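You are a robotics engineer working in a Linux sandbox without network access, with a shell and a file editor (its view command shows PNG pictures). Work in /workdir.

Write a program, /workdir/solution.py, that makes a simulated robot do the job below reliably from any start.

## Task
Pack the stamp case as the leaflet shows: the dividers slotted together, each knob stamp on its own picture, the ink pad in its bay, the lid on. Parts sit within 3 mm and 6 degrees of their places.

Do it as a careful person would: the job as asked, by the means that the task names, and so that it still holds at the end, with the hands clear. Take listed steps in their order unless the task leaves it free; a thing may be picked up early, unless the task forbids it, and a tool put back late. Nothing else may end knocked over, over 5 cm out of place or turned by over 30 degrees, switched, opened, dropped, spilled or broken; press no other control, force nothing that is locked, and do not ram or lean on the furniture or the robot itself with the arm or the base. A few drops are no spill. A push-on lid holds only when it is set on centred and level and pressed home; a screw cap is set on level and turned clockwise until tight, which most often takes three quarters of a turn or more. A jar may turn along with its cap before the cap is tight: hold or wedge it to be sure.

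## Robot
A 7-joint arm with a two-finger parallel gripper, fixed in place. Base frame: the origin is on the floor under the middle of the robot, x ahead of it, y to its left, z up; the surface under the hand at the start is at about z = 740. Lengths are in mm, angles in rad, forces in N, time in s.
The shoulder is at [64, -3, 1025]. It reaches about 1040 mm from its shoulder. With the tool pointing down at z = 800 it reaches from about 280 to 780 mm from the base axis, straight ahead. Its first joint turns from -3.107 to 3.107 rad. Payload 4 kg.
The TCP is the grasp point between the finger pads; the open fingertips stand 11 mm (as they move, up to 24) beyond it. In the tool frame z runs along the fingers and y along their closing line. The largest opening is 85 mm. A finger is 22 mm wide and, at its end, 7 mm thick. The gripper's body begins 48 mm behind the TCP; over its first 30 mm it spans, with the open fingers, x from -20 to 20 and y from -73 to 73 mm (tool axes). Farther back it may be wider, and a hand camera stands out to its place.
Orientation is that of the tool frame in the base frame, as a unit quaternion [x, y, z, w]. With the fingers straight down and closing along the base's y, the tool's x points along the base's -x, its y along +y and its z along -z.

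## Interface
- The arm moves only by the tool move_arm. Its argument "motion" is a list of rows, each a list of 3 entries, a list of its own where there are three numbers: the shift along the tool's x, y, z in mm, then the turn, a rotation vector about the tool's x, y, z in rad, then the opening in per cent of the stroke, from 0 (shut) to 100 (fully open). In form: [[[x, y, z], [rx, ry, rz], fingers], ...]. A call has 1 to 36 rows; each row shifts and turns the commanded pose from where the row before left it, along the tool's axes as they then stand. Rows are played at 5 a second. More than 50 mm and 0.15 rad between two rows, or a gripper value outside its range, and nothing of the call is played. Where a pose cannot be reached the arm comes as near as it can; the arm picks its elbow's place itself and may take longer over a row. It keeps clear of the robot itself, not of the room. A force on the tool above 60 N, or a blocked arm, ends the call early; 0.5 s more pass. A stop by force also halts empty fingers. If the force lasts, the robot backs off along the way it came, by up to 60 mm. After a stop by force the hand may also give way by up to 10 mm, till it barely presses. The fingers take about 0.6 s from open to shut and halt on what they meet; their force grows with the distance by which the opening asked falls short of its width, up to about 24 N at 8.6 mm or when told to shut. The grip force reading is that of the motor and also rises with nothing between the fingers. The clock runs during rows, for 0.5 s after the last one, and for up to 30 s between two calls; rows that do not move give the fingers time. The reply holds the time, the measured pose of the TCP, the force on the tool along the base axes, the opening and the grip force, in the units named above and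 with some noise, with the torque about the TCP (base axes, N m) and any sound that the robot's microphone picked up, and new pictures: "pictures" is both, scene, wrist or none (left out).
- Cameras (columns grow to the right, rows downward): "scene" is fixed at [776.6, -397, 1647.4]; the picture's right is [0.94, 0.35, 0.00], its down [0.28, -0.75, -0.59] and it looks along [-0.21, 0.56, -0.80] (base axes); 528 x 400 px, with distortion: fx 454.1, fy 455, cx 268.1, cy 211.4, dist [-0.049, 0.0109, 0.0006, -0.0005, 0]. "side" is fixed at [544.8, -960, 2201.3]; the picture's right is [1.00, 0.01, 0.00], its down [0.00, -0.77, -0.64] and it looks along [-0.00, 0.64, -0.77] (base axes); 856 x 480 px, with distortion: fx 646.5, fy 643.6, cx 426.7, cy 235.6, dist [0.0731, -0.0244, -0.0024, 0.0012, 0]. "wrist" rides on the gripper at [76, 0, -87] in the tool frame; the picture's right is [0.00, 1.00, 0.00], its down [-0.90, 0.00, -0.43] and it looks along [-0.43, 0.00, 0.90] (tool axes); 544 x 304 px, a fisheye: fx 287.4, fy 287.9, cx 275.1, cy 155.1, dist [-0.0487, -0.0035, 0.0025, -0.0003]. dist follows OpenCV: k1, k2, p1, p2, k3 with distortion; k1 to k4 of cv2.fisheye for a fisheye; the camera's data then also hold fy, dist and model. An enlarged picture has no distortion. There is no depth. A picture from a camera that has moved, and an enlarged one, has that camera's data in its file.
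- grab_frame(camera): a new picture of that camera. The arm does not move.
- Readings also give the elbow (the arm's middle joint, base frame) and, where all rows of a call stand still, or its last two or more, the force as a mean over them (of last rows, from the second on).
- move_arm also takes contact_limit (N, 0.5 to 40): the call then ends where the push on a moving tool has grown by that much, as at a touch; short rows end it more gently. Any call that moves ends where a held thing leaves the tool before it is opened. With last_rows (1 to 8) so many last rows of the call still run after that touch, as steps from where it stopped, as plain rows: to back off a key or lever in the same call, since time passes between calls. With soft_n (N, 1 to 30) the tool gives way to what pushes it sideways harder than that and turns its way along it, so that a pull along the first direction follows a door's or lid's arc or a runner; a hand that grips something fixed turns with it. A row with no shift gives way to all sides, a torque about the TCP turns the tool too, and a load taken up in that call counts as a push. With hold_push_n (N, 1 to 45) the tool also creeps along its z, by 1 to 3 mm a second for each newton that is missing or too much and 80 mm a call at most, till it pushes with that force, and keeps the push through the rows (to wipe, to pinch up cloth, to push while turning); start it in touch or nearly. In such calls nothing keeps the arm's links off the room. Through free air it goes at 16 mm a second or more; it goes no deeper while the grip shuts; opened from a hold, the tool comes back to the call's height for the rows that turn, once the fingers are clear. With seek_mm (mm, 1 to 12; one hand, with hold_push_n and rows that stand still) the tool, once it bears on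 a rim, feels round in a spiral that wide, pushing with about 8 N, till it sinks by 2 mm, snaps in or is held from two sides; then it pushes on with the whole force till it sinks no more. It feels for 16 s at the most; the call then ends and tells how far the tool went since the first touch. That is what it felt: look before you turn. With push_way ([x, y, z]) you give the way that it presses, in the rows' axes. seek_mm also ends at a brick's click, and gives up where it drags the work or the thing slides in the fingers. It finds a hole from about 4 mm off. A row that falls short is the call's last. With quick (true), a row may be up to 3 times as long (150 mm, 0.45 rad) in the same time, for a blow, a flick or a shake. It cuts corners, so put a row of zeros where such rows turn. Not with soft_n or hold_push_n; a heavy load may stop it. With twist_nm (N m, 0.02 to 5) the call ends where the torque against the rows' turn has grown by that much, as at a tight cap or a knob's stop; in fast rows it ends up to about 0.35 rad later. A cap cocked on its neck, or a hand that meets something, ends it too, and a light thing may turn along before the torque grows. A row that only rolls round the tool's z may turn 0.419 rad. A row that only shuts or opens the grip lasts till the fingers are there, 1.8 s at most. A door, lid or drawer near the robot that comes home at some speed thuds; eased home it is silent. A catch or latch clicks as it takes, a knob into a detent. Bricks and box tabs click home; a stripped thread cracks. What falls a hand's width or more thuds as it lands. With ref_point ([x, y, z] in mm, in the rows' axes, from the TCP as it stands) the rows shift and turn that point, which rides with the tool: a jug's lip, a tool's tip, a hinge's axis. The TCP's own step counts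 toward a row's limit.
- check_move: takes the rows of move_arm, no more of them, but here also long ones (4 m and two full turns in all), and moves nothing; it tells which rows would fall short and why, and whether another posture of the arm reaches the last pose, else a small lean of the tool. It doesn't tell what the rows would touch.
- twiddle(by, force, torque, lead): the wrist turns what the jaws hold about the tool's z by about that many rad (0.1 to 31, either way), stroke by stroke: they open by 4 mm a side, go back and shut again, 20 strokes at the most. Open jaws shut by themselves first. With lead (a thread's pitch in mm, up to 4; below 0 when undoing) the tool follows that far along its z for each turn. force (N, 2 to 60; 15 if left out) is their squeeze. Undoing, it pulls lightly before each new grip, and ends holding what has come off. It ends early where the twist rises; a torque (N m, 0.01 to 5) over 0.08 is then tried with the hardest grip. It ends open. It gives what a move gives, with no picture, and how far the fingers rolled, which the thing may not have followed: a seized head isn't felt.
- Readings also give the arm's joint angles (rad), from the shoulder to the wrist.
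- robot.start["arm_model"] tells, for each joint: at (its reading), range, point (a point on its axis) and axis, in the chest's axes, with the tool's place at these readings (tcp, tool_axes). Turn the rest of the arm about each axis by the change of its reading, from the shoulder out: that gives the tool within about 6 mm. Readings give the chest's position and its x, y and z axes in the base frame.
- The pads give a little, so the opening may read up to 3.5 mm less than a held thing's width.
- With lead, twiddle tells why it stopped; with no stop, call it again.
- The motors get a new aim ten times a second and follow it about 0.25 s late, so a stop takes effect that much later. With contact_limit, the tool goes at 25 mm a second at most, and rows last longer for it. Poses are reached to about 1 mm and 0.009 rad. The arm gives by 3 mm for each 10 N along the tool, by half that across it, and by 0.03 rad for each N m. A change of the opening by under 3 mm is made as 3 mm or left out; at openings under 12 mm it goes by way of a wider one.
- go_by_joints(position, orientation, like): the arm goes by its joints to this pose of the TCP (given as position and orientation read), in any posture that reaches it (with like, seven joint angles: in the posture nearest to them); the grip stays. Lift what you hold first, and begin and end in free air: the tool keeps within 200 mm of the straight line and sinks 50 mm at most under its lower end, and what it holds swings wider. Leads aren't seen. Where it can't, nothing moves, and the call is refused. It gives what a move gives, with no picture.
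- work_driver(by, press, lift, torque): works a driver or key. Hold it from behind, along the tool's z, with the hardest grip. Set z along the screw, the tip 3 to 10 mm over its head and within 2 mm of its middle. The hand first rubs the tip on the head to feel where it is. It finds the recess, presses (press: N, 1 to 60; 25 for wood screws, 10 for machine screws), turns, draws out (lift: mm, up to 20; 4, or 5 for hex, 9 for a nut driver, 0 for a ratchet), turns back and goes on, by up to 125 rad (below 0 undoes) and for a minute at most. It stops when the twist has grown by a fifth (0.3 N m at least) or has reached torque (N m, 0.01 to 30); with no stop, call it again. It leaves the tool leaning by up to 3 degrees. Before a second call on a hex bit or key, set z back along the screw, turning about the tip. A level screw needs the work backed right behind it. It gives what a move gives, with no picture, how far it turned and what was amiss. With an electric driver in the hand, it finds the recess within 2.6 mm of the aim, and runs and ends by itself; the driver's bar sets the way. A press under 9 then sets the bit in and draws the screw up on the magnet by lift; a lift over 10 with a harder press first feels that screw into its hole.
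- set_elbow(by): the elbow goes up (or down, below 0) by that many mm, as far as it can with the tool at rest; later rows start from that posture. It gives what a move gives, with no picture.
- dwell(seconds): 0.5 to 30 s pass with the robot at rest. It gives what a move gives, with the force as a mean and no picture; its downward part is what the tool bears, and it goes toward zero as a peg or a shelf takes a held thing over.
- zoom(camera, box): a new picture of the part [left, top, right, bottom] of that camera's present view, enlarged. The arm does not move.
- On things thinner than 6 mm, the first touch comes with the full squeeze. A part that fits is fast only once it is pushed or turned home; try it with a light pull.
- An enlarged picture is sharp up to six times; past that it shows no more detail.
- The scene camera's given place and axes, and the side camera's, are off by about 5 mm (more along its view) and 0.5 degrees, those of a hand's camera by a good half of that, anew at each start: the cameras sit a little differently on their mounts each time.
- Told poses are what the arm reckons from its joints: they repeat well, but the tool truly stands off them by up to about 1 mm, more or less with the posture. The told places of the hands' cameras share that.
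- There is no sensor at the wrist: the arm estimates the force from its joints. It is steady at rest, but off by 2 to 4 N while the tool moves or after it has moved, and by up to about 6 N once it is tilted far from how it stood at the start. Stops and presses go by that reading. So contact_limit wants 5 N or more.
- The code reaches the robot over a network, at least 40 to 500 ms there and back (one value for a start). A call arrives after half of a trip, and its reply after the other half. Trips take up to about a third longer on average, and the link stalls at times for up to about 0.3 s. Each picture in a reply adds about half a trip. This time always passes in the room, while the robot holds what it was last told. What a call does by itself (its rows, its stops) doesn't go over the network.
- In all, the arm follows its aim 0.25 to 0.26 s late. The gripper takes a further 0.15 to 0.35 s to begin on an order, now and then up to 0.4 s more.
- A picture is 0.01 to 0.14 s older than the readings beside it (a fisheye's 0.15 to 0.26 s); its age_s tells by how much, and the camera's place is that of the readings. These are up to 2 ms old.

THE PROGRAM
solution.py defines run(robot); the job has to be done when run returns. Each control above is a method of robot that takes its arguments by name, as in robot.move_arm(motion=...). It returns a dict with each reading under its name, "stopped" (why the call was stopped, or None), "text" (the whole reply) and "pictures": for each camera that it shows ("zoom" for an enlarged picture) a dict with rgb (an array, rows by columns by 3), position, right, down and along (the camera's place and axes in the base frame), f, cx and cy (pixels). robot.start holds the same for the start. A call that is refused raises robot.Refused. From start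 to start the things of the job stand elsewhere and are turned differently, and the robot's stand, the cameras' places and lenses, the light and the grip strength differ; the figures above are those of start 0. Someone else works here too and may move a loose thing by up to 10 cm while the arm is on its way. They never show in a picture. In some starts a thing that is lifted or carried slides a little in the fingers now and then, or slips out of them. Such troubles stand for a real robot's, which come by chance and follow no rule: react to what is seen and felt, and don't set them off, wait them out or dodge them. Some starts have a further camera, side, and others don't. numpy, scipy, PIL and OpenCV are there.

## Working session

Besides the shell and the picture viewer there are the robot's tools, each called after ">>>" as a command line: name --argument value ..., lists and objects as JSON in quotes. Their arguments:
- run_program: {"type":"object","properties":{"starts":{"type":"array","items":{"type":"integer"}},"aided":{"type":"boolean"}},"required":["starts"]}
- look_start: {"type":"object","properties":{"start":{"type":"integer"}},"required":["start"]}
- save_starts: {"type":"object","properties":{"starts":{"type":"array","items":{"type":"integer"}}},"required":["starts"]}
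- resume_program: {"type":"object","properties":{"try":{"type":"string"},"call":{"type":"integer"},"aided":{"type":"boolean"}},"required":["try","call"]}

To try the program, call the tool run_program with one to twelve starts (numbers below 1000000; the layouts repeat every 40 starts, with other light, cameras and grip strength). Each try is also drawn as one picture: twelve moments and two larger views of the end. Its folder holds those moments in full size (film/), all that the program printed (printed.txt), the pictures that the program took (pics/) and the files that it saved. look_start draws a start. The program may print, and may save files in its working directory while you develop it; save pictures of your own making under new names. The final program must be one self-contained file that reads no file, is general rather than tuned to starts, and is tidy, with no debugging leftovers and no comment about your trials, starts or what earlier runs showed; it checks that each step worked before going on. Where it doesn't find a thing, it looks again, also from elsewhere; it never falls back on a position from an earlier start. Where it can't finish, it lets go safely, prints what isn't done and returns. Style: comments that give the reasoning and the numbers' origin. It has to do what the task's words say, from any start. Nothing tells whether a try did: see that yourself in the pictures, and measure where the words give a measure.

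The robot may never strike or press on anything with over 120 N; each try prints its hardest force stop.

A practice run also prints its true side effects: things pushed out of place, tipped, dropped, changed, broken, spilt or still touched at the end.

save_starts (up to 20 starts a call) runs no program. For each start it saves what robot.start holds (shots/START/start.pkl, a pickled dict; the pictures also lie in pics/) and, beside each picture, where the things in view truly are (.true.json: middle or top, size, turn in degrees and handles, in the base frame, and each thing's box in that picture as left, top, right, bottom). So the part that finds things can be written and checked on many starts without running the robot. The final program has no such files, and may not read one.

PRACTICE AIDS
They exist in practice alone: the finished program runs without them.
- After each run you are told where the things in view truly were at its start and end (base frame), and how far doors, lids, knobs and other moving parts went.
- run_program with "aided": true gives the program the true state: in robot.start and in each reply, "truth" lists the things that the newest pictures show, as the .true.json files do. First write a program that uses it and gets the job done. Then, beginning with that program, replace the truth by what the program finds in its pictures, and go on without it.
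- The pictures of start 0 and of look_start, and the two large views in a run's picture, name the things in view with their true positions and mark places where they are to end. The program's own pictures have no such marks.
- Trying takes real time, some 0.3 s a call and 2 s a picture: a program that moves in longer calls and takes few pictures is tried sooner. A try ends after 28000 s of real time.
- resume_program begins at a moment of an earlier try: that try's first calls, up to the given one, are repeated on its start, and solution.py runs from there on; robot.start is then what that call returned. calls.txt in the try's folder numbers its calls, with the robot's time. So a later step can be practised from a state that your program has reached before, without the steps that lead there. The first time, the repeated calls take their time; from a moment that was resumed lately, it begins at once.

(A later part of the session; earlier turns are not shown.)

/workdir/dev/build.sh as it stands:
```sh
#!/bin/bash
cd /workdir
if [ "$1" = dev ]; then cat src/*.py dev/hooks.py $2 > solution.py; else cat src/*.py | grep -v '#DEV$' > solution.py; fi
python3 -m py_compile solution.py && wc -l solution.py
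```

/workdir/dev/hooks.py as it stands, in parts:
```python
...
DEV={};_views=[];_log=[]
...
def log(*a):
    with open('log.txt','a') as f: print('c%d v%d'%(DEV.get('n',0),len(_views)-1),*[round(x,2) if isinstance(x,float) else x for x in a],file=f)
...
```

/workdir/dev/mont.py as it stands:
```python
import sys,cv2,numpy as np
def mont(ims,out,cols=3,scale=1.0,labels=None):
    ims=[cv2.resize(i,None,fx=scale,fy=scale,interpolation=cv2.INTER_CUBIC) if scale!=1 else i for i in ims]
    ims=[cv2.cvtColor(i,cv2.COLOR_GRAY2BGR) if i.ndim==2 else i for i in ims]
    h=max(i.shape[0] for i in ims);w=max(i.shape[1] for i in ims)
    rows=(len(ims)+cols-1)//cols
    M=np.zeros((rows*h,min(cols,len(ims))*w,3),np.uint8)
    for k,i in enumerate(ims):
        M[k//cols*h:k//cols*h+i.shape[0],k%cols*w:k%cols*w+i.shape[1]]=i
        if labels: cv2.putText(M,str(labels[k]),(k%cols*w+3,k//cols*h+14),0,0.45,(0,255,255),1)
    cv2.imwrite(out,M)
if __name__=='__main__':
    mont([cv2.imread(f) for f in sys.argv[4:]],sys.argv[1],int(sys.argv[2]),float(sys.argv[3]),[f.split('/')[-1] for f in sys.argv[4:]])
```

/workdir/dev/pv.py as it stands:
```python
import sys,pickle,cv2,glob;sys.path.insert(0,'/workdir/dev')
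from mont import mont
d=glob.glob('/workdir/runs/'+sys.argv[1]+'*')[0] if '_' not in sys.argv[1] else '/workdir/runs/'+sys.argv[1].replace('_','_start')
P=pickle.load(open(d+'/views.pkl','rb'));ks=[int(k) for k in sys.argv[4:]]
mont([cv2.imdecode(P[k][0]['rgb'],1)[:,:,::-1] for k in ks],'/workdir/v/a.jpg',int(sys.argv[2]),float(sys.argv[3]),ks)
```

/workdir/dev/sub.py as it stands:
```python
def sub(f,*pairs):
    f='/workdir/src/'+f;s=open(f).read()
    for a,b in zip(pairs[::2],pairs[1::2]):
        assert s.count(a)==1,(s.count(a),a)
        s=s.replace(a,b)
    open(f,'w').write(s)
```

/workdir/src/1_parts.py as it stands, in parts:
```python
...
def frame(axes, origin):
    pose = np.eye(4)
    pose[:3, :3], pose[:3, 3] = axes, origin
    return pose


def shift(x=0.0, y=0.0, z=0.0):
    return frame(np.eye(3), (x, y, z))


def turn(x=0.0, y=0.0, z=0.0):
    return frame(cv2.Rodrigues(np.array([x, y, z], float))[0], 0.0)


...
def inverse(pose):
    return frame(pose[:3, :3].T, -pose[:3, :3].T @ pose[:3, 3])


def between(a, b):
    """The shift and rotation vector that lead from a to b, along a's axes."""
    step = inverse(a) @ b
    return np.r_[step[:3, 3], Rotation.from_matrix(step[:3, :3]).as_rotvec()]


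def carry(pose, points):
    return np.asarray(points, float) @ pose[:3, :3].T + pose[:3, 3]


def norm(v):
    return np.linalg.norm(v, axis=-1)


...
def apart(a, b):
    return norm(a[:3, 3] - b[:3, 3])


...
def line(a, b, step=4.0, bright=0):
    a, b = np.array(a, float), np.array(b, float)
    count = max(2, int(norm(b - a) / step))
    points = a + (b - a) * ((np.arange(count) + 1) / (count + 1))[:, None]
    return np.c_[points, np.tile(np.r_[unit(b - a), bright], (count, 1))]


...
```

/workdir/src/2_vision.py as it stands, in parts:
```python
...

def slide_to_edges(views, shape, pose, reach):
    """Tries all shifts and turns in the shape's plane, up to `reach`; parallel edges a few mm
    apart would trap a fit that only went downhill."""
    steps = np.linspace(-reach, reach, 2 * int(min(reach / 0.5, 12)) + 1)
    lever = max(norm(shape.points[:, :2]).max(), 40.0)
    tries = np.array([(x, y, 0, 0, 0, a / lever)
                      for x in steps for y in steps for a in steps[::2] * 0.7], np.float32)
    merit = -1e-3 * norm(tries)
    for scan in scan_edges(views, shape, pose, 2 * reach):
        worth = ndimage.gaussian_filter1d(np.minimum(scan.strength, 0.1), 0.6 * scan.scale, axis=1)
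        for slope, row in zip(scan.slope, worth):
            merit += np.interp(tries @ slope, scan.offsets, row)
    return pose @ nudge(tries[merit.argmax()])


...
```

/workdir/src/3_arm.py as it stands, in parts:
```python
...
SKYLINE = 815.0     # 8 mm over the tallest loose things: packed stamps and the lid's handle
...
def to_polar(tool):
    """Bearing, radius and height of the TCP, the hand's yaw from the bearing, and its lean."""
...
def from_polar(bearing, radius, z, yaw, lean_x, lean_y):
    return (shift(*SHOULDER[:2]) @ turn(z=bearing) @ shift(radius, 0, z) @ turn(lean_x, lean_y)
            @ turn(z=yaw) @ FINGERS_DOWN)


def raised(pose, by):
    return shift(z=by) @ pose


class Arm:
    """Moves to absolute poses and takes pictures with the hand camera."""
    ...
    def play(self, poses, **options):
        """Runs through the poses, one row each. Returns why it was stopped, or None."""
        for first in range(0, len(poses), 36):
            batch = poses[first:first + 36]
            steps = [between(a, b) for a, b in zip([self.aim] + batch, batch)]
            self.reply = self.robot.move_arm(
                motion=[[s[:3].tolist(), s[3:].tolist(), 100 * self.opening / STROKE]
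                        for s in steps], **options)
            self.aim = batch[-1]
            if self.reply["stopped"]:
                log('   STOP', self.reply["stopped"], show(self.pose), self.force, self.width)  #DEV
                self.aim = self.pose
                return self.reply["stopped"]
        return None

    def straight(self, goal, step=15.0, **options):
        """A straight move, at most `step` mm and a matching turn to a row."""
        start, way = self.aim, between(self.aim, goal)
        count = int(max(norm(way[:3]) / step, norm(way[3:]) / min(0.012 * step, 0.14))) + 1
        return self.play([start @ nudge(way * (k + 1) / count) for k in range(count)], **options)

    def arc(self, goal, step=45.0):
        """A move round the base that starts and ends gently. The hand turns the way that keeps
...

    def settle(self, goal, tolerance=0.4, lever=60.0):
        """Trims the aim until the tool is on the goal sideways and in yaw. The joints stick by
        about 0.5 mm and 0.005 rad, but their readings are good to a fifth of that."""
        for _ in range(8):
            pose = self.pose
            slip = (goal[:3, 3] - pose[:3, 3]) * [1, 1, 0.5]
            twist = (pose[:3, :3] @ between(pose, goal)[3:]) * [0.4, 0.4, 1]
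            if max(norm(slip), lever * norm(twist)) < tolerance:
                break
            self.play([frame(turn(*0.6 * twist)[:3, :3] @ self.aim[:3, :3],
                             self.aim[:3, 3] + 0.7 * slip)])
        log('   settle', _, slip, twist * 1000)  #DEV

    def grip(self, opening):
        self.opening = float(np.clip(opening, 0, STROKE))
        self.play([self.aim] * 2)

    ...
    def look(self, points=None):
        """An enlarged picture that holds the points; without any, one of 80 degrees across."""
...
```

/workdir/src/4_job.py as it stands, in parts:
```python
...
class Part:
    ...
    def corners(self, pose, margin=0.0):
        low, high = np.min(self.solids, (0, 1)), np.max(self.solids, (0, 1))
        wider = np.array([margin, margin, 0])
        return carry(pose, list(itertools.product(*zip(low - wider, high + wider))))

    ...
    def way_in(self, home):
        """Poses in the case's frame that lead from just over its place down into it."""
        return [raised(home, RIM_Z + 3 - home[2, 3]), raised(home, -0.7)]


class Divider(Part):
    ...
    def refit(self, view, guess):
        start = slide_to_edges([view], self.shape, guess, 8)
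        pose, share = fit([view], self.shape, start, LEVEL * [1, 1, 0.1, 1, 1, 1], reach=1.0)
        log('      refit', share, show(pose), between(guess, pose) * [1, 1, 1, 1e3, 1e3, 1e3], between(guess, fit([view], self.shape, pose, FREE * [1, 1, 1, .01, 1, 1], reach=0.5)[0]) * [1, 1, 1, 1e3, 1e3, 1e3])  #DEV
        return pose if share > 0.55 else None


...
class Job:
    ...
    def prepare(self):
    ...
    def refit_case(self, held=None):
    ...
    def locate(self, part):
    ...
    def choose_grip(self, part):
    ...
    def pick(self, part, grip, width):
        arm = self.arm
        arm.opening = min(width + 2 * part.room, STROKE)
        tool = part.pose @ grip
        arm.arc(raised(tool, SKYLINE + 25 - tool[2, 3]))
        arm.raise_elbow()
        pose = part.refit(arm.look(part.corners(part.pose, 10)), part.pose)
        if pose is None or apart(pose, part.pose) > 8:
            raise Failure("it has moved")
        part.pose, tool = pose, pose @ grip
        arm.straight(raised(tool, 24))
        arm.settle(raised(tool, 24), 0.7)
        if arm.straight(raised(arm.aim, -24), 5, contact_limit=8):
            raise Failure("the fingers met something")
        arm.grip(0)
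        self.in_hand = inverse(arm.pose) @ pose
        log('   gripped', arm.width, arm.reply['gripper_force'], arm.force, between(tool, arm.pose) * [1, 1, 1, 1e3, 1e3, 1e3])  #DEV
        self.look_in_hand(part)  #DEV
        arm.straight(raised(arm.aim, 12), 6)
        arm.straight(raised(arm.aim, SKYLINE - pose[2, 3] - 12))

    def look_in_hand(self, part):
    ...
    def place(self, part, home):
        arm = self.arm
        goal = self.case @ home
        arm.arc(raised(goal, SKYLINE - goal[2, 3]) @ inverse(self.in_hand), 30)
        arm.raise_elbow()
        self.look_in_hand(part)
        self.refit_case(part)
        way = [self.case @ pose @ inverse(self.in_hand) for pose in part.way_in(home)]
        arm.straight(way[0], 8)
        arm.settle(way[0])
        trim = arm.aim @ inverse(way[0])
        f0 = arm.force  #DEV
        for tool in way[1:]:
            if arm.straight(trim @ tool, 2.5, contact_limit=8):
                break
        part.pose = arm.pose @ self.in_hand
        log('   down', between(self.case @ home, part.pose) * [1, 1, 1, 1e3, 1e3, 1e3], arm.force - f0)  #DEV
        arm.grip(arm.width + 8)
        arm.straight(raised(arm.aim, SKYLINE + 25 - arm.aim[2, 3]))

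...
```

```bash
cd /workdir && grep -A12 'c132 v42 short' runs/012*/log.txt | cut -c1-200; grep settle runs/012*/log.txt; python3 dev/pv.py 012 2 1 38 39 44 45
```

```text
c132 v42 short divider
c134 v43       refit 0.91 [701.9 -95.5 751.7 | yaw -45.9 tilt 0.0] [ 0.82 -1.08  0.    0.48 -0.   -5.43] [  0.35  -1.08   1.64   0.91 -12.08  -5.5 ]
c134 v43    grip (np.float64(0.0), array([2.49, 0.34]))
c136 v44       refit 0.88 [703.1 -97.0 751.7 | yaw -45.8 tilt 0.0] [ 1.91 -0.26  0.01 -0.45 -0.12  0.34] [  2.49  -0.28  -0.8   -0.89 -18.84   0.66]
c142 v44    settle 5 [ 0.55 -0.22 -0.02] [ 0.29  0.65 -5.26]
c144 v44    gripped 2.4 20.1 [-0.4  1.1  2.3] [-0.22  0.69  0.17 -0.66 -1.64 -5.26]
c145 v45       refit 0.45 [709.3 -100.1 751.7 | yaw -44.2 tilt 0.0] [ 6.58  2.34  0.   -0.04  0.01 28.68] [ 4.    2.39 -1.39 -0.93 61.52 29.33]
c145 v45 Traceback (most recent call last):
  File "solution.py", line 1161, in run
    try: _run(_Count(robot))
         ~~~~^^^^^^^^^^^^^^^
  File "solution.py", line 1135, in run
    job.pack(part)
c51 v23    settle 2 [-0.22  0.48 -0.02] [-0.81  0.43 -3.92]
c68 v26    settle 7 [1.1  0.37 0.26] [1.82 0.29 2.89]
c82 v30    settle 3 [ 0.52  0.07 -0.36] [0.21 0.85 1.82]
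c100 v33    settle 7 [ 0.15 -0.53 -0.18] [ 0.04 -1.46  3.52]
c112 v37    settle 1 [-0.06 -0.43  0.52] [-0.35  1.    4.48]
c126 v40    settle 5 [-0.15  0.32  0.09] [-0.42  1.    1.31]
c142 v44    settle 5 [ 0.55 -0.22 -0.02] [ 0.29  0.65 -5.26]
```

View /workdir/v/a.jpg

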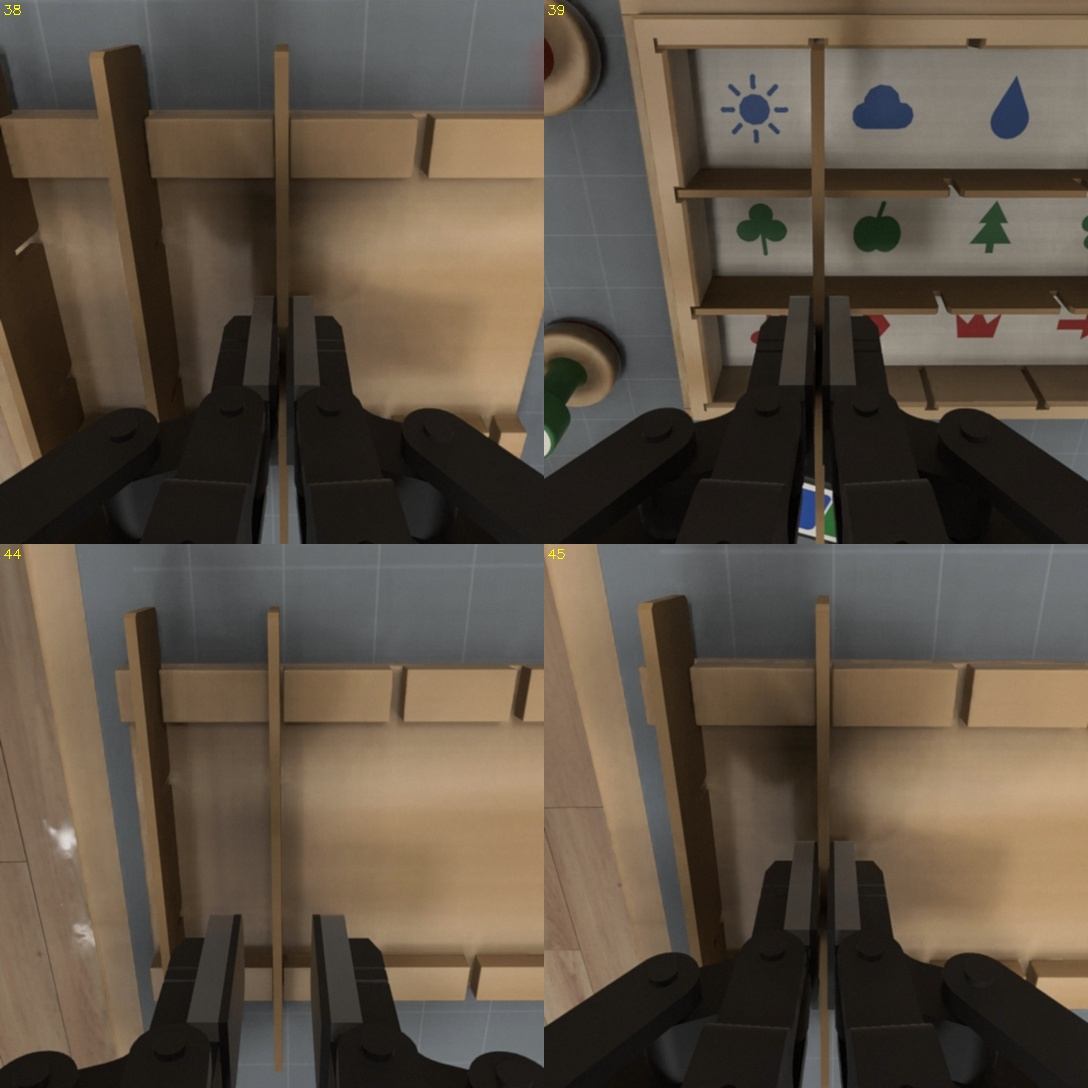

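```bash
cd /workdir && python3 - <<'E'
import sys;sys.path.insert(0,'dev')
from sub import sub
sub('2_vision.py','''def slide_to_edges(views, shape, pose, reach):
    """Tries all shifts and turns in the shape's plane, up to `reach`; parallel edges a few mm
    apart would trap a fit that only went downhill."""
''','''def slide_to_edges(views, shape, pose, reach, sideways=1.0):
    """Tries all shifts and turns in the shape's plane: up to `reach` along its x, and the share
    `sideways` of that across. Parallel edges would trap a fit that only went downhill."""
''','''    tries = np.array([(x, y, 0, 0, 0, a / lever)
''','''    tries = np.array([(x, sideways * y, 0, 0, 0, sideways * a / lever)
''')
sub('4_job.py','''        start = slide_to_edges([view], self.shape, guess, 8)
''','''        start = slide_to_edges([view], self.shape, guess, 8, 0.1 if apart(view.tool, guess) < 50 else 0.4)
''')
sub('3_arm.py','''        for _ in range(8):
            pose = self.pose
            slip = (goal[:3, 3] - pose[:3, 3]) * [1, 1, 0.5]
            twist = (pose[:3, :3] @ between(pose, goal)[3:]) * [0.4, 0.4, 1]
            if max(norm(slip), lever * norm(twist)) < tolerance:
                break
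            self.play([frame(turn(*0.6 * twist)[:3, :3] @ self.aim[:3, :3],
                             self.aim[:3, 3] + 0.7 * slip)])
        log('   settle', _, slip, twist * 1000)  #DEV
''','''        aim = goal
        for _ in range(5):
            polar = to_polar(aim)
            self.play([from_polar(*(polar + share * np.array([0.004, 0, 8, 0.03, 0.01, 0])))
                       for share in (1, 1, 0.4, 0.1, 0)])
            pose = self.pose
            slip, twist = goal[:3, 3] - pose[:3, 3], pose[:3, :3] @ between(pose, goal)[3:]
            log('   settle', _, slip, twist * 1000)  #DEV
            if max(norm(slip * [1, 1, 0.5]), lever * norm(twist * [0.4, 0.4, 1])) < tolerance:
                break
            aim = frame(turn(*twist)[:3, :3] @ aim[:3, :3], aim[:3, 3] + slip)
''')
E
cat > /tmp/exp.py <<'E'
def _run(robot):
    job=Job(robot);job.prepare();arm=job.arm
    for part in job.parts[:3]:
        log(part.name)
        job.locate(part);grip,width,home=job.choose_grip(part);job.pick(part,grip,width)
        H=job.in_hand
        for dx,dy in ([(1,0),(-1.5,0),(0,1.5),(2,0),(-2.5,0),(0,2.5)] if part is not job.parts[1] else []):
            goal=job.case@home
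            arm.arc(raised(goal,SKYLINE-goal[2,3])@inverse(H)@shift(x=-10),30)
            job.look_in_hand(part);job.refit_case(part)
            way=[job.case@p@shift(dx,dy)@inverse(job.in_hand) for p in part.way_in(home)]
            arm.straight(way[0],8);arm.settle(way[0],0.25);f0=arm.force
            s=arm.straight(raised(arm.aim,-10),1.5,contact_limit=6)
            log('TRY',dx,dy,s,arm.force-f0,between(job.case@home,arm.pose@job.in_hand)*[1,1,1,1e3,1e3,1e3])
            arm.look(part.corners(arm.pose@job.in_hand,8))
            arm.straight(raised(arm.aim,30))
        job.place(part,home)
E
dev/build.sh dev /tmp/exp.py
```

```text
1182 solution.py
```

>>> run_program --starts '[3]'

```text
start 3: the program ran to its end; ended at 432 s after 252 calls; force stops 0; side effects: none; picture: runs/013_start3/film.png
truly, at the start (base frame, mm): stamp case middle [631.0, 237.0, 762.0], turned -45.0 degrees; long divider middle [751.0, -52.0, 764.0], turned -45.0 degrees; long divider middle [775.0, -29.0, 764.0], turned -45.0 degrees; short divider middle [681.0, -122.0, 764.0], turned -45.0 degrees; short divider middle [704.0, -99.0, 764.0], turned -45.0 degrees; short divider middle [728.0, -75.0, 764.0], turned -45.0 degrees; sun knob stamp middle [275.0, 510.0, 769.0], turned -55.0 degrees; cloud knob stamp middle [366.0, 322.0, 772.0], turned -130.0 degrees; raindrop knob stamp middle [272.0, 399.0, 772.0], turned 135.0 degrees; lightning knob stamp middle [524.0, 484.0, 772.0], turned -129.0 degrees; clover knob stamp middle [463.0, 535.0, 772.0], turned 17.0 degrees; apple knob stamp middle [456.0, 322.0, 772.0], turned -36.0 degrees; spruce knob stamp middle [447.0, 423.0, 772.0], turned -111.0 degrees; blossom knob stamp middle [400.0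, 260.0, 772.0], turned -55.0 degrees; note knob stamp middle [346.0, 579.0, 769.0], turned 145.0 degrees; diamond knob stamp middle [364.0, 411.0, 772.0], turned 163.0 degrees
truly, at the end (base frame, mm): stamp case middle [628.0, 231.0, 762.0], turned -44.0 degrees; long divider middle [622.0, 266.0, 766.0], turned 135.0 degrees; long divider middle [592.0, 233.0, 765.0], turned 136.0 degrees; short divider middle [679.0, -122.0, 764.0], turned -46.0 degrees; short divider middle [703.0, -99.0, 764.0], turned -46.0 degrees; short divider middle [560.0, 284.0, 779.0], turned -134.0 degrees; sun knob stamp middle [275.0, 511.0, 769.0], turned -55.0 degrees; cloud knob stamp middle [366.0, 322.0, 772.0], turned -130.0 degrees; raindrop knob stamp middle [272.0, 399.0, 772.0], turned 135.0 degrees; lightning knob stamp middle [524.0, 484.0, 772.0], turned -129.0 degrees; clover knob stamp middle [463.0, 535.0, 772.0], turned 17.0 degrees; apple knob stamp middle [456.0, 322.0, 772.0], turned -36.0 degrees; spruce knob stamp middle [447.0, 423.0, 772.0], turned -111.0 degrees; blossom knob stamp middle [400.0, 260.0, 772.0], turned -55.0 degrees; note knob stamp middle [346.0, 580.0, 769.0], turned 144.0 degrees; diamond knob stamp middle [364.0, 411.0, 772.0], turned 163.0 degrees
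```

```bash
cd /workdir && grep -v ' disc ' runs/013*/log.txt | sed -E 's/refit ([0-9.]+) \[[^]]*\] \[[^]]*\]/refit \1/' | cut -c1-150 | grep -v 'in hand'| head -170
```

```text
c30 v14 cal [ 3.42  0.95 -3.25 -5.39 -0.64  0.86] [631.3 237.3 747.0 | yaw -45.6 tilt 0.2] 0.15 87
c30 v14 rack [725.5 -70.6 747.3 | yaw -45.6 tilt 0.0] pad [490.8 154.1 748.4 | yaw -68.4 tilt 0.0] lid [871.1 59.6 747.3 | yaw 134.4 tilt 0.0] [1.06 1
c44 v21 12 [4 4 4]
c44 v21 long divider
c46 v22       refit 0.91 [  5.61  -1.13   1.72  -0.02 -30.4   -1.23]
c46 v22    grip (np.float64(0.0), array([ 2.4 , -1.21]))
c48 v23       refit 0.86 [-0.04 -0.24  0.16 -1.44 10.45 -0.29]
c50 v23    settle 0 [-1.28 -0.56  1.12] [-4.07  2.08 -1.41]
c51 v23    settle 1 [0.02 0.04 0.12] [ 3.31 -1.02  0.43]
c53 v23    gripped 2.4 19.6 [-0.8  0.6  2.2] [ 0.42  0.38  0.22  1.2  -0.87  0.43]
c54 v24       refit 0.95 [-0.92  0.35  0.42 -0.46 11.27 -3.89]
c58 v25       refit 0.97 [-0.82 -0.05 -0.07 -0.51 10.65  0.15]
c59 v26       case 0.86 [ 0.29 -0.03  0.57  0.09 -0.83 -0.02]
c61 v26    settle 0 [-0.65 -0.18  1.42] [-1.97 -2.62 -1.95]
c62 v26    settle 1 [ 0.35 -0.18 -0.78] [-2.57  6.3  -1.94]
c63 v26    settle 2 [ 0.15 -0.48  0.62] [ 7.72 -0.18  0.67]
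c64 v26    settle 3 [ 0.05  0.52 -0.18] [-3.82 -1.85  0.67]
c65 v26    settle 4 [ 0.15 -0.18  0.42] [ 0.64 -1.55 -3.79]
c66 v26 TRY 1 0 None [ 1.  -2.8  1.4] [ 0.55 -0.21 19.89  1.55 -0.62  1.95]
c70 v28       refit 0.93 [-0.22 -0.2   0.36 -0.78  5.17 -1.56]
c71 v29       case 0.87 [-0.65  0.17  0.11  0.16 -0.53  1.32]
c73 v29    settle 0 [-0.01 -0.42  0.71] [-0.63  1.36 -3.75]
c74 v29    settle 1 [-0.61 -0.72  0.61] [ 1.21  0.59 -3.75]
c75 v29    settle 2 [ 0.19 -0.02 -0.19] [ 2.29 -2.02  0.71]
c76 v29 TRY -1.5 0 None [-2.   0.3  1.5] [-0.81  0.59 19.43  3.83 -1.63 -0.71]
c80 v31       refit 0.97 [-0.24  0.08  0.27 -0.85  5.3   1.58]
c81 v32       case 0.85 [ 0.36 -0.73 -0.08  0.23 -0.59 -1.06]
c83 v32    settle 0 [-0.38  0.2   0.78] [-2.65  2.5  -3.98]
c84 v32    settle 1 [-0.08 -1.2   0.28] [ 8.12  2.32 -3.99]
c85 v32    settle 2 [ 0.22  0.3  -0.32] [-1.28 -4.59  3.1 ]
c86 v32    settle 3 [0.22 0.4  0.38] [-1.58 -0.12  0.48]
c87 v32    settle 4 [-0.68 -0.7  -0.52] [-0.8   1.72 -3.98]
c88 v32 TRY 0 1.5 None [-0.8 -0.3  0.4] [ 0.    0.69 19.2  -1.79  0.63  3.98]
c92 v34       refit 0.94 [ 0.01 -0.1   0.03 -0.76  3.89 -1.61]
c93 v35       case 0.87 [ 0.11 -0.24 -0.07  0.18 -0.75  1.01]
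c95 v35    settle 0 [-0.23 -0.72  1.01] [-1.73  0.18 -5.89]
c96 v35    settle 1 [ 0.27 -0.02 -0.69] [-3.27 -3.51 -1.43]
c97 v35    settle 2 [ 0.37 -0.02 -0.39] [-5.42  1.72 -1.42]
c98 v35    settle 3 [ 0.17  0.08 -0.19] [ 5.65 -2.9   0.41]
c99 v35 TRY 2 0 None [ 1.9 -1.2  0.8] [ 1.05  0.15 19.33  7.88  2.78 -3.03]
c103 v37       refit 0.73 [  0.94   0.12  -1.14  -0.67 -84.57   1.32]
c104 v38       case 0.86 [-0.06  0.1   0.05  0.17 -0.8  -0.38]
c106 v38    settle 0 [ 1.12 -1.8  -0.23] [-6.75  4.56 -8.13]
c107 v38    settle 1 [-0.38 -1.4  -2.73] [ 6.64  5.46 -3.68]
c108 v38    settle 2 [ 0.82 -1.3   0.47] [ 0.17 -4.84  0.01]
c109 v38    settle 3 [-1.48  3.1   0.77] [4.8  6.23 2.63]
c110 v38    settle 4 [0.42 0.6  2.77] [-4.29 -5.14  2.63]
c111 v38 TRY -2.5 0 None [-0.6 -0.1  0.3] [-2.1   0.87 16.64  4.07 -9.57 -2.63]
c115 v40       refit 0.79 [  1.25  -0.03  -2.87  -0.81 -51.16   1.36]
c116 v41       case 0.83 [ 0.76 -0.22 -0.09  0.18 -0.79 -1.79]
c118 v41    settle 0 [ 0.66 -0.68 -0.41] [-2.76 -5.66 -6.07]
c119 v41    settle 1 [ 0.06 -0.18 -0.61] [-1.21 -1.97 -4.22]
c120 v41    settle 2 [ 0.16  0.02 -0.11] [-3.35  3.27  0.24]
c121 v41 TRY 0 2.5 None [ 1.4 -1.6 -0.3] [-0.92  2.77 18.6  -2.83  0.67 -2.09]
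c125 v43       refit 0.77 [-1.5  -0.17  1.16 -0.68 -7.18 -0.78]
c126 v44       case 0.89 [ 0.15 -0.02  0.16  0.18 -0.43  0.38]
c128 v44    settle 0 [ 1.15 -0.26  0.94] [-3.26 -1.04 -3.29]
c129 v44    settle 1 [ 0.45  0.04 -0.86] [ 5.66 -0.44 -5.15]
c130 v44    settle 2 [-0.35  0.44  1.24] [-2.49  0.8   1.17]
c131 v44    settle 3 [ 0.35 -0.36 -0.86] [-3.26 -1.04 -3.29]
c132 v44    settle 4 [-0.55  0.24  0.04] [3.82 0.33 1.16]
c133 v44    STOP stopped in row 10: the force on the tool changed by as much as was asked; the commanded pose now lies on the row's line, as far along
c133 v44    down [-0.71 -0.3  12.95  1.37  0.34  1.45] [ 0.9 -0.8 -0.2]
c135 v44 long divider
c137 v45       refit 0.85 [  5.09  -1.07   1.13   0.18 -27.97  -2.46]
c137 v45    grip (np.float64(0.0), array([ 2.36, -1.18]))
c139 v46       refit 0.86 [-0.43 -0.28  0.88 -0.05 13.82  0.17]
c141 v46    settle 0 [ 2.   -0.15 -0.37] [ 2.5   5.52 -1.01]
c142 v46    settle 1 [ 0.1   0.45 -0.07] [-2.45 -1.08  1.61]
c144 v46    gripped 2.4 19.6 [-0.7  1.   2.5] [-0.11 -0.67 -0.57 -0.94  2.5   9.76]
c145 v47       refit 0.9 [ -0.74  -0.54   0.51   0.32  10.78 -13.28]
c149 v47    elbow [0.553, 0.857, 0.339, 1.218, -0.278, 1.105, -1.0] [-0.91  0.12  1.25  0.    0.01  0.  ]
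c150 v48       refit 0.98 [-0.17 -0.66  0.25 -0.91  6.38 -2.26]
c151 v49       case 0.87 [ 0.26  0.12 -0.13  0.18 -0.26  0.78]
c153 v49    settle 0 [ 1.42 -0.33  1.11] [0.14 0.36 5.31]
c154 v49    settle 1 [-0.28  0.27  0.31] [-1.71  1.13  0.85]
c155 v49    settle 2 [ 0.12 -0.03 -0.09] [0.14 0.36 0.85]
c156 v49    down [-0.28 -0.21  0.02  0.9   2.97 -0.85] [-1.  -2.2  2.2]
c158 v49 short divider
c160 v50       refit 0.85 [ -5.29  -1.75  -1.12   1.51   1.62 -12.83]
c160 v50    grip (np.float64(0.0), array([2.44, 0.27]))
c162 v51       refit 0.86 [ 6.05 -0.2   2.18 -0.    8.24  0.1 ]
c164 v51    settle 0 [2.73 0.36 0.42] [1.07 5.65 8.56]
c165 v51    settle 1 [-0.07 -0.54  0.12] [ 1.6  -3.27 -6.67]
c167 v51    gripped 2.4 20.3 [-0.9  0.5  3.7] [ 0.35  0.57  0.22  3.48  1.11 -6.67]
c168 v52       refit 0.95 [ 2.25  0.71  1.29 -0.56 -2.52  4.4 ]
c172 v53       refit 1.0 [-0.15 -0.09  0.26 -0.92 -3.61  0.21]
c173 v54       case 0.93 [-0.48 -0.25 -0.68 -0.29  0.52 -0.2 ]
c175 v54    settle 0 [ 0.02 -4.67 -5.51] [-13.23  14.1   -2.87]
c176 v54    settle 1 [-1.18 -1.97 -2.51] [-8.68  2.99 -0.28]
c177 v54    settle 2 [0.62 0.23 0.49] [ 7.38 -9.88  1.54]
c178 v54    settle 3 [1.52 0.83 0.69] [ 1.41 -5.84 -2.91]
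c179 v54    settle 4 [1.42 0.93 0.99] [ 3.59 -0.63 -0.3 ]
c180 v54    STOP stopped in row 4: the force on the tool changed by as much as was asked; the commanded pose now lies on the row's line, as far along 
c180 v54 TRY 1 0 stopped in row 4: the force on the tool changed by as much as was asked; the commanded pose now lies on the row's line, as far along 
c184 v56       refit 0.88 [-0.94 -0.08  1.05 -0.77 62.02 -1.24]
c185 v57       case 0.89 [ 1.36 -3.4   0.3  -0.43  0.56 14.79]
c187 v57    settle 0 [-0.25  1.91 -0.02] [ 6.01 -1.82  5.58]
c188 v57    settle 1 [ 0.05 -0.79  0.28] [ 0.47 -4.12 -3.34]
c189 v57    settle 2 [ 0.55  0.31 -0.22] [ 0.77  0.34 -1.49]
c190 v57    settle 3 [-0.05  0.41  0.28] [-1.84  1.41  5.59]
c191 v57    settle 4 [-0.25 -0.29 -0.72] [ 2.62  1.11 -3.34]
c192 v57 TRY -1.5 0 None [-0.9 -0.1  2.3] [-2.    0.49 21.01  2.32  3.39  5.18]
c196 v59       refit 0.91 [-0.82  0.16  2.5  -0.5  53.67 -0.92]
c197 v60       case 0.89 [ 0.01  0.06 -0.17  0.    0.5  -0.23]
c199 v60    settle 0 [ 0.1   1.58 -0.7 ] [ 4.32  1.8  -1.72]
c200 v60    settle 1 [-0.2  -0.32  0.7 ] [ 5.56 -6.36  2.73]
c201 v60    settle 2 [ 0.4  -0.42 -0.7 ] [-8.6  -3.6  -1.72]
c202 v60    settle 3 [-0.5   0.78  0.3 ] [0.94 4.71 2.75]
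c203 v60    settle 4 [ 0.4  -0.52  0.1 ] [ 0.94  4.72 -3.56]
c204 v60 TRY 0 1.5 None [1.6 0.9 4.1] [-0.97  1.34 20.78  3.69  7.12  3.56]
c208 v62       refit 0.85 [-3.36  0.04  2.52 -0.48 38.37 -1.44]
c209 v63       case 0.88 [-0.33 -2.04  0.26 -0.25  0.67 11.12]
c211 v63    settle 0 [ 0.34  1.53 -0.44] [ 5.48 -6.41 -0.86]
c212 v63    settle 1 [ 0.14 -0.77 -0.34] [-0.78  8.32 -0.84]
c213 v63    settle 2 [-0.76  0.33 -0.04] [-1.61 -5.07 -0.85]
c214 v63    settle 3 [0.64 0.23 0.26] [4.2  1.73 5.46]
c215 v63    settle 4 [-0.36  0.13  0.16] [-0.55 -2.45  1.77]
c216 v63 TRY 2 0 None [0.7 0.5 3.2] [ 0.77  0.12 22.35 -1.07 -3.93 -1.77]
c220 v65       refit 0.89 [ -6.67   0.06   2.24  -0.42 -12.29   0.57]
c221 v66       case 0.89 [ 0.06  0.06  0.06 -0.1   0.59  0.07]
c223 v66    settle 0 [ 0.01  0.89 -0.08] [ 4.62 -4.73  3.75]
c224 v66    settle 1 [ 0.31  0.39 -0.28] [ 0.43  0.02 -2.55]
c225 v66    settle 2 [-0.09 -0.11 -0.18] [-1.41 -0.77 -2.55]
c226 v66 TRY -2.5 0 None [ 0.8 -0.1  4.9] [-2.83  0.07 21.55  0.6  -4.76  2.56]
c230 v68       refit 0.84 [-0.63 -0.15  1.31 -0.5  -1.3  -2.04]
c231 v69       case 0.89 [ 0.05  0.39 -0.39 -0.04  0.59  0.13]
c233 v69    settle 0 [-0.66  1.1  -0.78] [ 5.28 -6.72  1.71]
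c234 v69    settle 1 [0.34 0.4  0.32] [-3.11  2.76 -2.75]
c235 v69    settle 2 [ 0.54 -0.6   1.02] [ 0.03 -4.61 -0.13]
c236 v69    settle 3 [-0.46  0.3  -1.18] [ 1.36  2.48 -0.12]
c237 v69    settle 4 [-0.26 -0.7   0.62] [ 1.35  2.49 -2.75]
c238 v69    STOP stopped in row 7: the force on the tool changed by as much as was asked; the commanded pose now lies on the row's line, as far along 
c238 v69 TRY 0 2.5 stopped in row 7: the force on the tool changed by as much as was asked; the commanded pose now lies on the row's line, as far alon
c242 v71       refit 0.83 [-0.38 -0.05  0.43 -0.47 10.43  1.09]
c243 v72       case 0.89 [-0.17 -0.38  0.07 -0.29  0.51 -0.01]
c245 v72    settle 0 [ 1.06  0.67 -0.41] [ 1.71 -3.93  2.64]
c246 v72    settle 1 [0.16 0.27 1.09] [-2.76 -3.65  2.64]
c247 v72    settle 2 [-1.04 -0.53 -0.71] [-2.48  0.82 -6.28]
c248 v72    settle 3 [0.86 0.47 0.39] [1.98 0.53 4.49]
c249 v72    settle 4 [-0.64  0.17 -0.11] [1.98 0.53 4.49]
c250 v72    STOP stopped in row 7: the force on the tool changed by as much as was asked; the commanded pose now lies on the row's line, as far along 
c250 v72    down [-0.93  0.17 22.2   1.77 -1.05 -2.65] [-0.6 -1.7 -0.5]
```

```bash
cd /workdir && cat > /tmp/exp.py <<'E'
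def _run(robot):
    arm=Arm(robot)
    P=np.array([0.4,620,840,-1.2,0,0]);goal=from_polar(*P)
    arm.arc(raised(goal,30));arm.straight(goal,8)
    j0=np.array(arm.reply['joint angles'])
    def rep(t):
        p=to_polar(arm.pose)-P;a=to_polar(arm.aim)-P
        log(t,'aim',(a*[620,1,1,1e3,1e3,1e3])[[0,1,3]],'at',p*[620,1,1,1e3,1e3,1e3],np.int_(np.round((np.array(arm.reply['joint angles'])-j0)*1e3)))
    rep('first')
    for k in range(3): arm.play([arm.aim]*3);rep('still')
    W=np.array([0.004, 0, 8, 0.03, 0.01, 0])
    for k in range(5): arm.play([from_polar(*(P+s*W)) for s in (1,1,.4,.1,0)]);rep('wiggle')
    for k in range(5): arm.play([from_polar(*(P+s*W+k*np.array([.3/620,.3,0,.002,0,0]))) for s in (1,1,.4,.1,0)]);rep('wiggle+')
    W=np.array([0.0, 0, 15, 0.0, 0.0, 0])
    for k in range(4): arm.play([from_polar(*(P+s*W)) for s in (1,1,.6,.3,0)]);rep('updown')
    for k in range(5): arm.play([from_polar(*(P+s*W+k*np.array([.3/620,.3,0,.002,0,0]))) for s in (1,1,.6,.3,0)]);rep('updown+')
    for k in (3,2,1,0,-1,-2,-3,-2,-1,0,1): arm.play([from_polar(*(P+k*np.array([.3/620,.3,0,.002,0,0])))]);rep('step')
    for k in range(5): arm.straight(raised(arm.aim,-3),1.5,contact_limit=8);rep('down')
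E
dev/build.sh dev /tmp/exp.py
```

```text
1183 solution.py
```

>>> run_program --starts '[3]'

```text
start 3: the program ran to its end; ended at 66 s after 41 calls; force stops 0; side effects: none; picture: runs/014_start3/film.png
truly, at the start (base frame, mm): stamp case middle [631.0, 237.0, 762.0], turned -45.0 degrees; long divider middle [751.0, -52.0, 764.0], turned -45.0 degrees; long divider middle [775.0, -29.0, 764.0], turned -45.0 degrees; short divider middle [681.0, -122.0, 764.0], turned -45.0 degrees; short divider middle [704.0, -99.0, 764.0], turned -45.0 degrees; short divider middle [728.0, -75.0, 764.0], turned -45.0 degrees; sun knob stamp middle [275.0, 510.0, 769.0], turned -55.0 degrees; cloud knob stamp middle [366.0, 322.0, 772.0], turned -130.0 degrees; raindrop knob stamp middle [272.0, 399.0, 772.0], turned 135.0 degrees; lightning knob stamp middle [524.0, 484.0, 772.0], turned -129.0 degrees; clover knob stamp middle [463.0, 535.0, 772.0], turned 17.0 degrees; apple knob stamp middle [456.0, 322.0, 772.0], turned -36.0 degrees; spruce knob stamp middle [447.0, 423.0, 772.0], turned -111.0 degrees; blossom knob stamp middle [400.0, 260.0, 772.0], turned -55.0 degrees; note knob stamp middle [346.0, 579.0, 769.0], turned 145.0 degrees; diamond knob stamp middle [364.0, 411.0, 772.0], turned 163.0 degrees
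truly, at the end (base frame, mm): stamp case middle [631.0, 237.0, 762.0], turned -45.0 degrees; long divider middle [751.0, -52.0, 764.0], turned -45.0 degrees; long divider middle [775.0, -29.0, 764.0], turned -45.0 degrees; short divider middle [681.0, -122.0, 764.0], turned -45.0 degrees; short divider middle [704.0, -99.0, 764.0], turned -45.0 degrees; short divider middle [728.0, -75.0, 764.0], turned -45.0 degrees; sun knob stamp middle [275.0, 510.0, 769.0], turned -55.0 degrees; cloud knob stamp middle [366.0, 322.0, 772.0], turned -130.0 degrees; raindrop knob stamp middle [272.0, 399.0, 772.0], turned 135.0 degrees; lightning knob stamp middle [524.0, 484.0, 772.0], turned -129.0 degrees; clover knob stamp middle [463.0, 535.0, 772.0], turned 17.0 degrees; apple knob stamp middle [456.0, 322.0, 772.0], turned -36.0 degrees; spruce knob stamp middle [447.0, 423.0, 772.0], turned -111.0 degrees; blossom knob stamp middle [400.0, 260.0, 772.0], turned -55.0 degrees; note knob stamp middle [346.0, 579.0, 769.0], turned 145.0 degrees; diamond knob stamp middle [364.0, 411.0, 772.0], turned 163.0 degrees
```

```bash
cd /workdir && cut -d' ' -f3- runs/014*/log.txt
```

```text
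first aim [ 0.  0. -0.] at [ 0.22  0.14  0.    0.36  0.   -0.  ] [0 0 0 0 0 0 0]
still aim [ 0.  0. -0.] at [ 0.05  0.29  0.5   0.64  0.   -0.  ] [ 0 -2  0  0  0  0  0]
still aim [ 0.  0. -0.] at [ 0.05  0.29  0.4   0.64  0.   -0.  ] [ 0 -2  0  0  0  0  0]
still aim [ 0.  0. -0.] at [ 0.05  0.29  0.4   0.64  0.   -0.  ] [ 0 -2  0  0  0  0  0]
wiggle aim [ 0.  0. -0.] at [ 0.45  0.13  0.1  -4.46  1.39 -1.44] [-1 -2 -4  4  1 -3 -4]
wiggle aim [ 0.  0. -0.] at [-0.21  0.39  0.5   5.52  4.26  1.36] [-7 -2 -9 -2  5  0  0]
wiggle aim [ 0.  0. -0.] at [ 0.1  -0.34 -0.3  -1.29  1.44  1.39] [ -5  -4 -11   2   8  -3  -5]
wiggle aim [ 0.  0. -0.] at [-0.05  0.02 -0.1   3.43  4.26  1.36] [ -7  -4 -16   0  10  -3  -4]
wiggle aim [ 0.  0. -0.] at [ 0.    0.15  0.    3.34  5.65 -0.07] [-10  -6 -21  -2  12  -3  -4]
wiggle+ aim [ 0.  0. -0.] at [0.22 0.14 0.2  0.36 1.44 1.39] [ -8  -4 -21  -3  17  -2 -11]
wiggle+ aim [0.3 0.3 2. ] at [ 0.29 -0.27 -0.1   4.72  1.43  1.4 ] [-10  -7 -24   0  20  -7  -5]
wiggle+ aim [0.6 0.6 4. ] at [ 0.93  0.01  0.    8.15  5.66 -0.06] [-3 -2 -5 -2  1  2  7]
wiggle+ aim [0.9 0.9 6. ] at [1.89 0.31 0.2  6.6  4.26 1.36] [-3 -2 -9 -3  5  2  3]
wiggle+ aim [1.2 1.2 8. ] at [ 1.42  0.65 -0.6   9.21  2.86  2.8 ] [ -7   1 -12  -9   8   4   2]
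updown aim [ 0.  0. -0.] at [ 0.71 -0.74 -0.6   2.2   2.87  2.79] [ -7  -4 -16  -2  12  -2  -4]
updown aim [ 0.  0. -0.] at [-0.03 -0.29 -0.4   3.39  2.86  2.79] [-10  -4 -21  -5  17   0  -7]
updown aim [ 0.  0. -0.] at [ 0.68 -0.43  0.6   2.24  4.26  1.35] [ 0  0  0  0 -2  4  3]
updown aim [ 0.  0. -0.] at [ 0.3  -0.04 -0.5   2.86  2.87  2.79] [-5  1 -7 -5  3  5  0]
updown+ aim [ 0.  0. -0.] at [-0.07 -0.2  -0.4   3.45  2.86  2.79] [ -7   0 -12  -5   8   2  -2]
updown+ aim [0.3 0.3 2. ] at [ 1.04 -0.49 -0.3   1.67  2.87  2.79] [ -7  -4 -18  -3  12   0  -5]
updown+ aim [0.6 0.6 4. ] at [ 1.35  0.29 -0.5   1.16  2.87  2.78] [-10  -2 -23  -7  17   0 -11]
updown+ aim [0.9 0.9 6. ] at [ 1.51  0.69 -0.7  11.67  4.23 -1.46] [-1  0 -2 -2 -2  0 10]
updown+ aim [1.2 1.2 8. ] at [ 1.63  1.17 -0.6  11.48  4.23 -1.46] [-3  0 -7 -5  3  0  5]
step aim [0.9 0.9 6. ] at [ 1.81  1.25  0.5  11.18  2.8  -2.86] [-3 -2 -7 -3  3  0  7]
step aim [0.6 0.6 4. ] at [ 1.41  0.43  0.1   1.08  2.83 -0.04] [-1 -2 -7  0  1 -2  0]
step aim [0.3 0.3 2. ] at [ 0.13  0.1  -0.2   3.13  1.4  -1.43] [-3 -2 -7  2  1 -3  2]
step aim [ 0.  0. -0.] at [ 0.35  0.09  0.    2.77  1.39 -1.43] [-3 -2 -7  2  1 -3  2]
step aim [-0.3 -0.3 -2. ] at [-0.31 -1.17 -0.2   3.84  1.4  -1.43] [-3 -6 -7  9  3 -7  5]
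step aim [-0.6 -0.6 -4. ] at [-0.03 -1.05  0.   -5.53  1.39 -1.44] [-1 -6 -5  7  1 -5 -4]
step aim [-0.9 -0.9 -6. ] at [-0.12 -1.09  0.   -5.38  1.39 -1.44] [-1 -6 -5  7  1 -5 -4]
step aim [-0.6 -0.6 -4. ] at [-0.12 -1.09  0.   -5.38  1.39 -1.44] [-1 -6 -5  7  1 -5 -4]
step aim [-0.3 -0.3 -2. ] at [-0.12 -1.09  0.   -5.38  1.39 -1.44] [-1 -6 -5  7  1 -5 -4]
step aim [ 0.  0. -0.] at [ 0.46  0.35 -0.1   2.6   2.83 -0.04] [-3 -2 -7  0  3 -3  2]
step aim [0.3 0.3 2. ] at [ 0.59  0.3   0.    2.39  2.83 -0.04] [-3 -4 -7  2  3 -3  2]
down aim [0.3 0.3 2. ] at [ 0.63  0.2  -3.2   2.33  2.83 -0.04] [-3  1 -9  4  1 -9  2]
down aim [0.3 0.3 2. ] at [ 0.61  0.52 -6.4   2.37  4.22 -1.47] [ -5   5 -12   7   0 -16   3]
down aim [0.3 0.3 2. ] at [ 0.63  0.2  -9.5   2.33  4.22 -1.47] [ -5   8 -14  11  -2 -21   5]
down aim [0.3 0.3 2. ] at [  0.64   0.43 -12.7    2.3    4.22  -1.47] [ -5  12 -16  12  -4 -28   7]
down aim [0.3 0.3 2. ] at [  0.51  -0.28 -14.8    2.52   4.22  -1.47] [ -5  14 -18  18  -6 -33   9]
```

```bash
cd /workdir
python3 - <<'E'
import sys,re;sys.path.insert(0,'dev')
from sub import sub
s=open('src/3_arm.py').read()
a=s.index('    def settle(');b=s.index('    def grip(')
s=s[:a]+'''    def settle(self, goal, points, tolerance):
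        """Trims the aim until points that ride on the tool are where the goal would put them.

        The joints come to rest in steps of 0.002 rad, so each new aim is missed anew by about
        0.4 mm; the readings show by how much, and a slow move down then keeps its line.
        """
        for _ in range(14):
            pose = self.pose
            miss = norm((carry(goal, points) - carry(pose, points)) * [1, 1, 0.3]).max()
            if miss < tolerance:
                break
            twist = pose[:3, :3] @ between(pose, goal)[3:]
            self.play([frame(turn(*0.5 * twist)[:3, :3] @ self.aim[:3, :3],
                             self.aim[:3, 3] + 0.6 * (goal[:3, 3] - pose[:3, 3]))])
            tolerance *= 1.04
        log('      settle', _, miss)  #DEV

'''+s[b:]
open('src/3_arm.py','w').write(s)
sub('4_job.py','arm.settle(raised(tool, 24), 0.7)','arm.settle(raised(tool, 24), part.corners(inverse(grip)), 0.9)',
'arm.settle(way[0])','arm.settle(way[0], part.corners(self.in_hand)[::2], 0.5)',
'@ inverse(self.in_hand), 30)','@ inverse(self.in_hand) @ shift(x=-10), 30)',
'''        self.look_in_hand(part)  #DEV
''','')
sub('3_arm.py','''log('   STOP', self.reply["stopped"],''','''log('   STOP', self.reply["stopped"][:70],''')
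E
dev/build.sh dev
```

```text
1166 solution.py
```

>>> run_program --starts '[3]'

```text
start 3: the program ran to its end; ended at 217 s after 101 calls; force stops 0; side effects: none; picture: runs/015_start3/film.png
truly, at the start (base frame, mm): stamp case middle [631.0, 237.0, 762.0], turned -45.0 degrees; long divider middle [751.0, -52.0, 764.0], turned -45.0 degrees; long divider middle [775.0, -29.0, 764.0], turned -45.0 degrees; short divider middle [681.0, -122.0, 764.0], turned -45.0 degrees; short divider middle [704.0, -99.0, 764.0], turned -45.0 degrees; short divider middle [728.0, -75.0, 764.0], turned -45.0 degrees; sun knob stamp middle [275.0, 510.0, 769.0], turned -55.0 degrees; cloud knob stamp middle [366.0, 322.0, 772.0], turned -130.0 degrees; raindrop knob stamp middle [272.0, 399.0, 772.0], turned 135.0 degrees; lightning knob stamp middle [524.0, 484.0, 772.0], turned -129.0 degrees; clover knob stamp middle [463.0, 535.0, 772.0], turned 17.0 degrees; apple knob stamp middle [456.0, 322.0, 772.0], turned -36.0 degrees; spruce knob stamp middle [447.0, 423.0, 772.0], turned -111.0 degrees; blossom knob stamp middle [400.0, 260.0, 772.0], turned -55.0 degrees; note knob stamp middle [346.0, 579.0, 769.0], turned 145.0 degrees; diamond knob stamp middle [364.0, 411.0, 772.0], turned 163.0 degrees
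truly, at the end (base frame, mm): stamp case middle [632.0, 237.0, 762.0], turned -45.0 degrees; long divider middle [629.0, 272.0, 765.0], turned 135.0 degrees; long divider middle [596.0, 240.0, 765.0], turned 135.0 degrees; short divider middle [681.0, -121.0, 764.0], turned -46.0 degrees; short divider middle [705.0, -98.0, 764.0], turned -46.0 degrees; short divider middle [725.0, -35.0, 771.0], turned -55.0 degrees; sun knob stamp middle [275.0, 510.0, 769.0], turned -55.0 degrees; cloud knob stamp middle [366.0, 322.0, 772.0], turned -130.0 degrees; raindrop knob stamp middle [272.0, 399.0, 772.0], turned 135.0 degrees; lightning knob stamp middle [524.0, 484.0, 772.0], turned -129.0 degrees; clover knob stamp middle [463.0, 535.0, 772.0], turned 17.0 degrees; apple knob stamp middle [456.0, 322.0, 772.0], turned -36.0 degrees; spruce knob stamp middle [447.0, 423.0, 772.0], turned -111.0 degrees; blossom knob stamp middle [400.0, 260.0, 772.0], turned -55.0 degrees; note knob stamp middle [346.0, 579.0, 769.0], turned 145.0 degrees; diamond knob stamp middle [364.0, 411.0, 772.0], turned 163.0 degrees
k(part)
    ~~~~~~~~^^^^^^
  File "solution.py", line 1129, in pack
    self.place(part, home)
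    ~~~~~~~~~~^^^^^^^^^^^^
  File "solution.py", line 1107, in place
    arm.arc(raised(goal, SKYLINE - goal[2, 3]) @ inverse(self.in_hand) @ shift(x=-10), 30)
    ~~~~~~~^^^^^^^^^^^^^^^^^^^^^^^^^^^^^^^^^^^^^^^^^^^^^^^^^^^^^^^^^^^^^^^^^^^^^^^^^^^^^^^
  File "solution.py", line 808, in arc
    raise Failure(f"the arm didn't get there ({stopped or 'out of reach'})")
<run_path>.Failure: the arm didn't get there (stopped in row 7: the held thing left the tool; the commanded pose is now the measured one)
```

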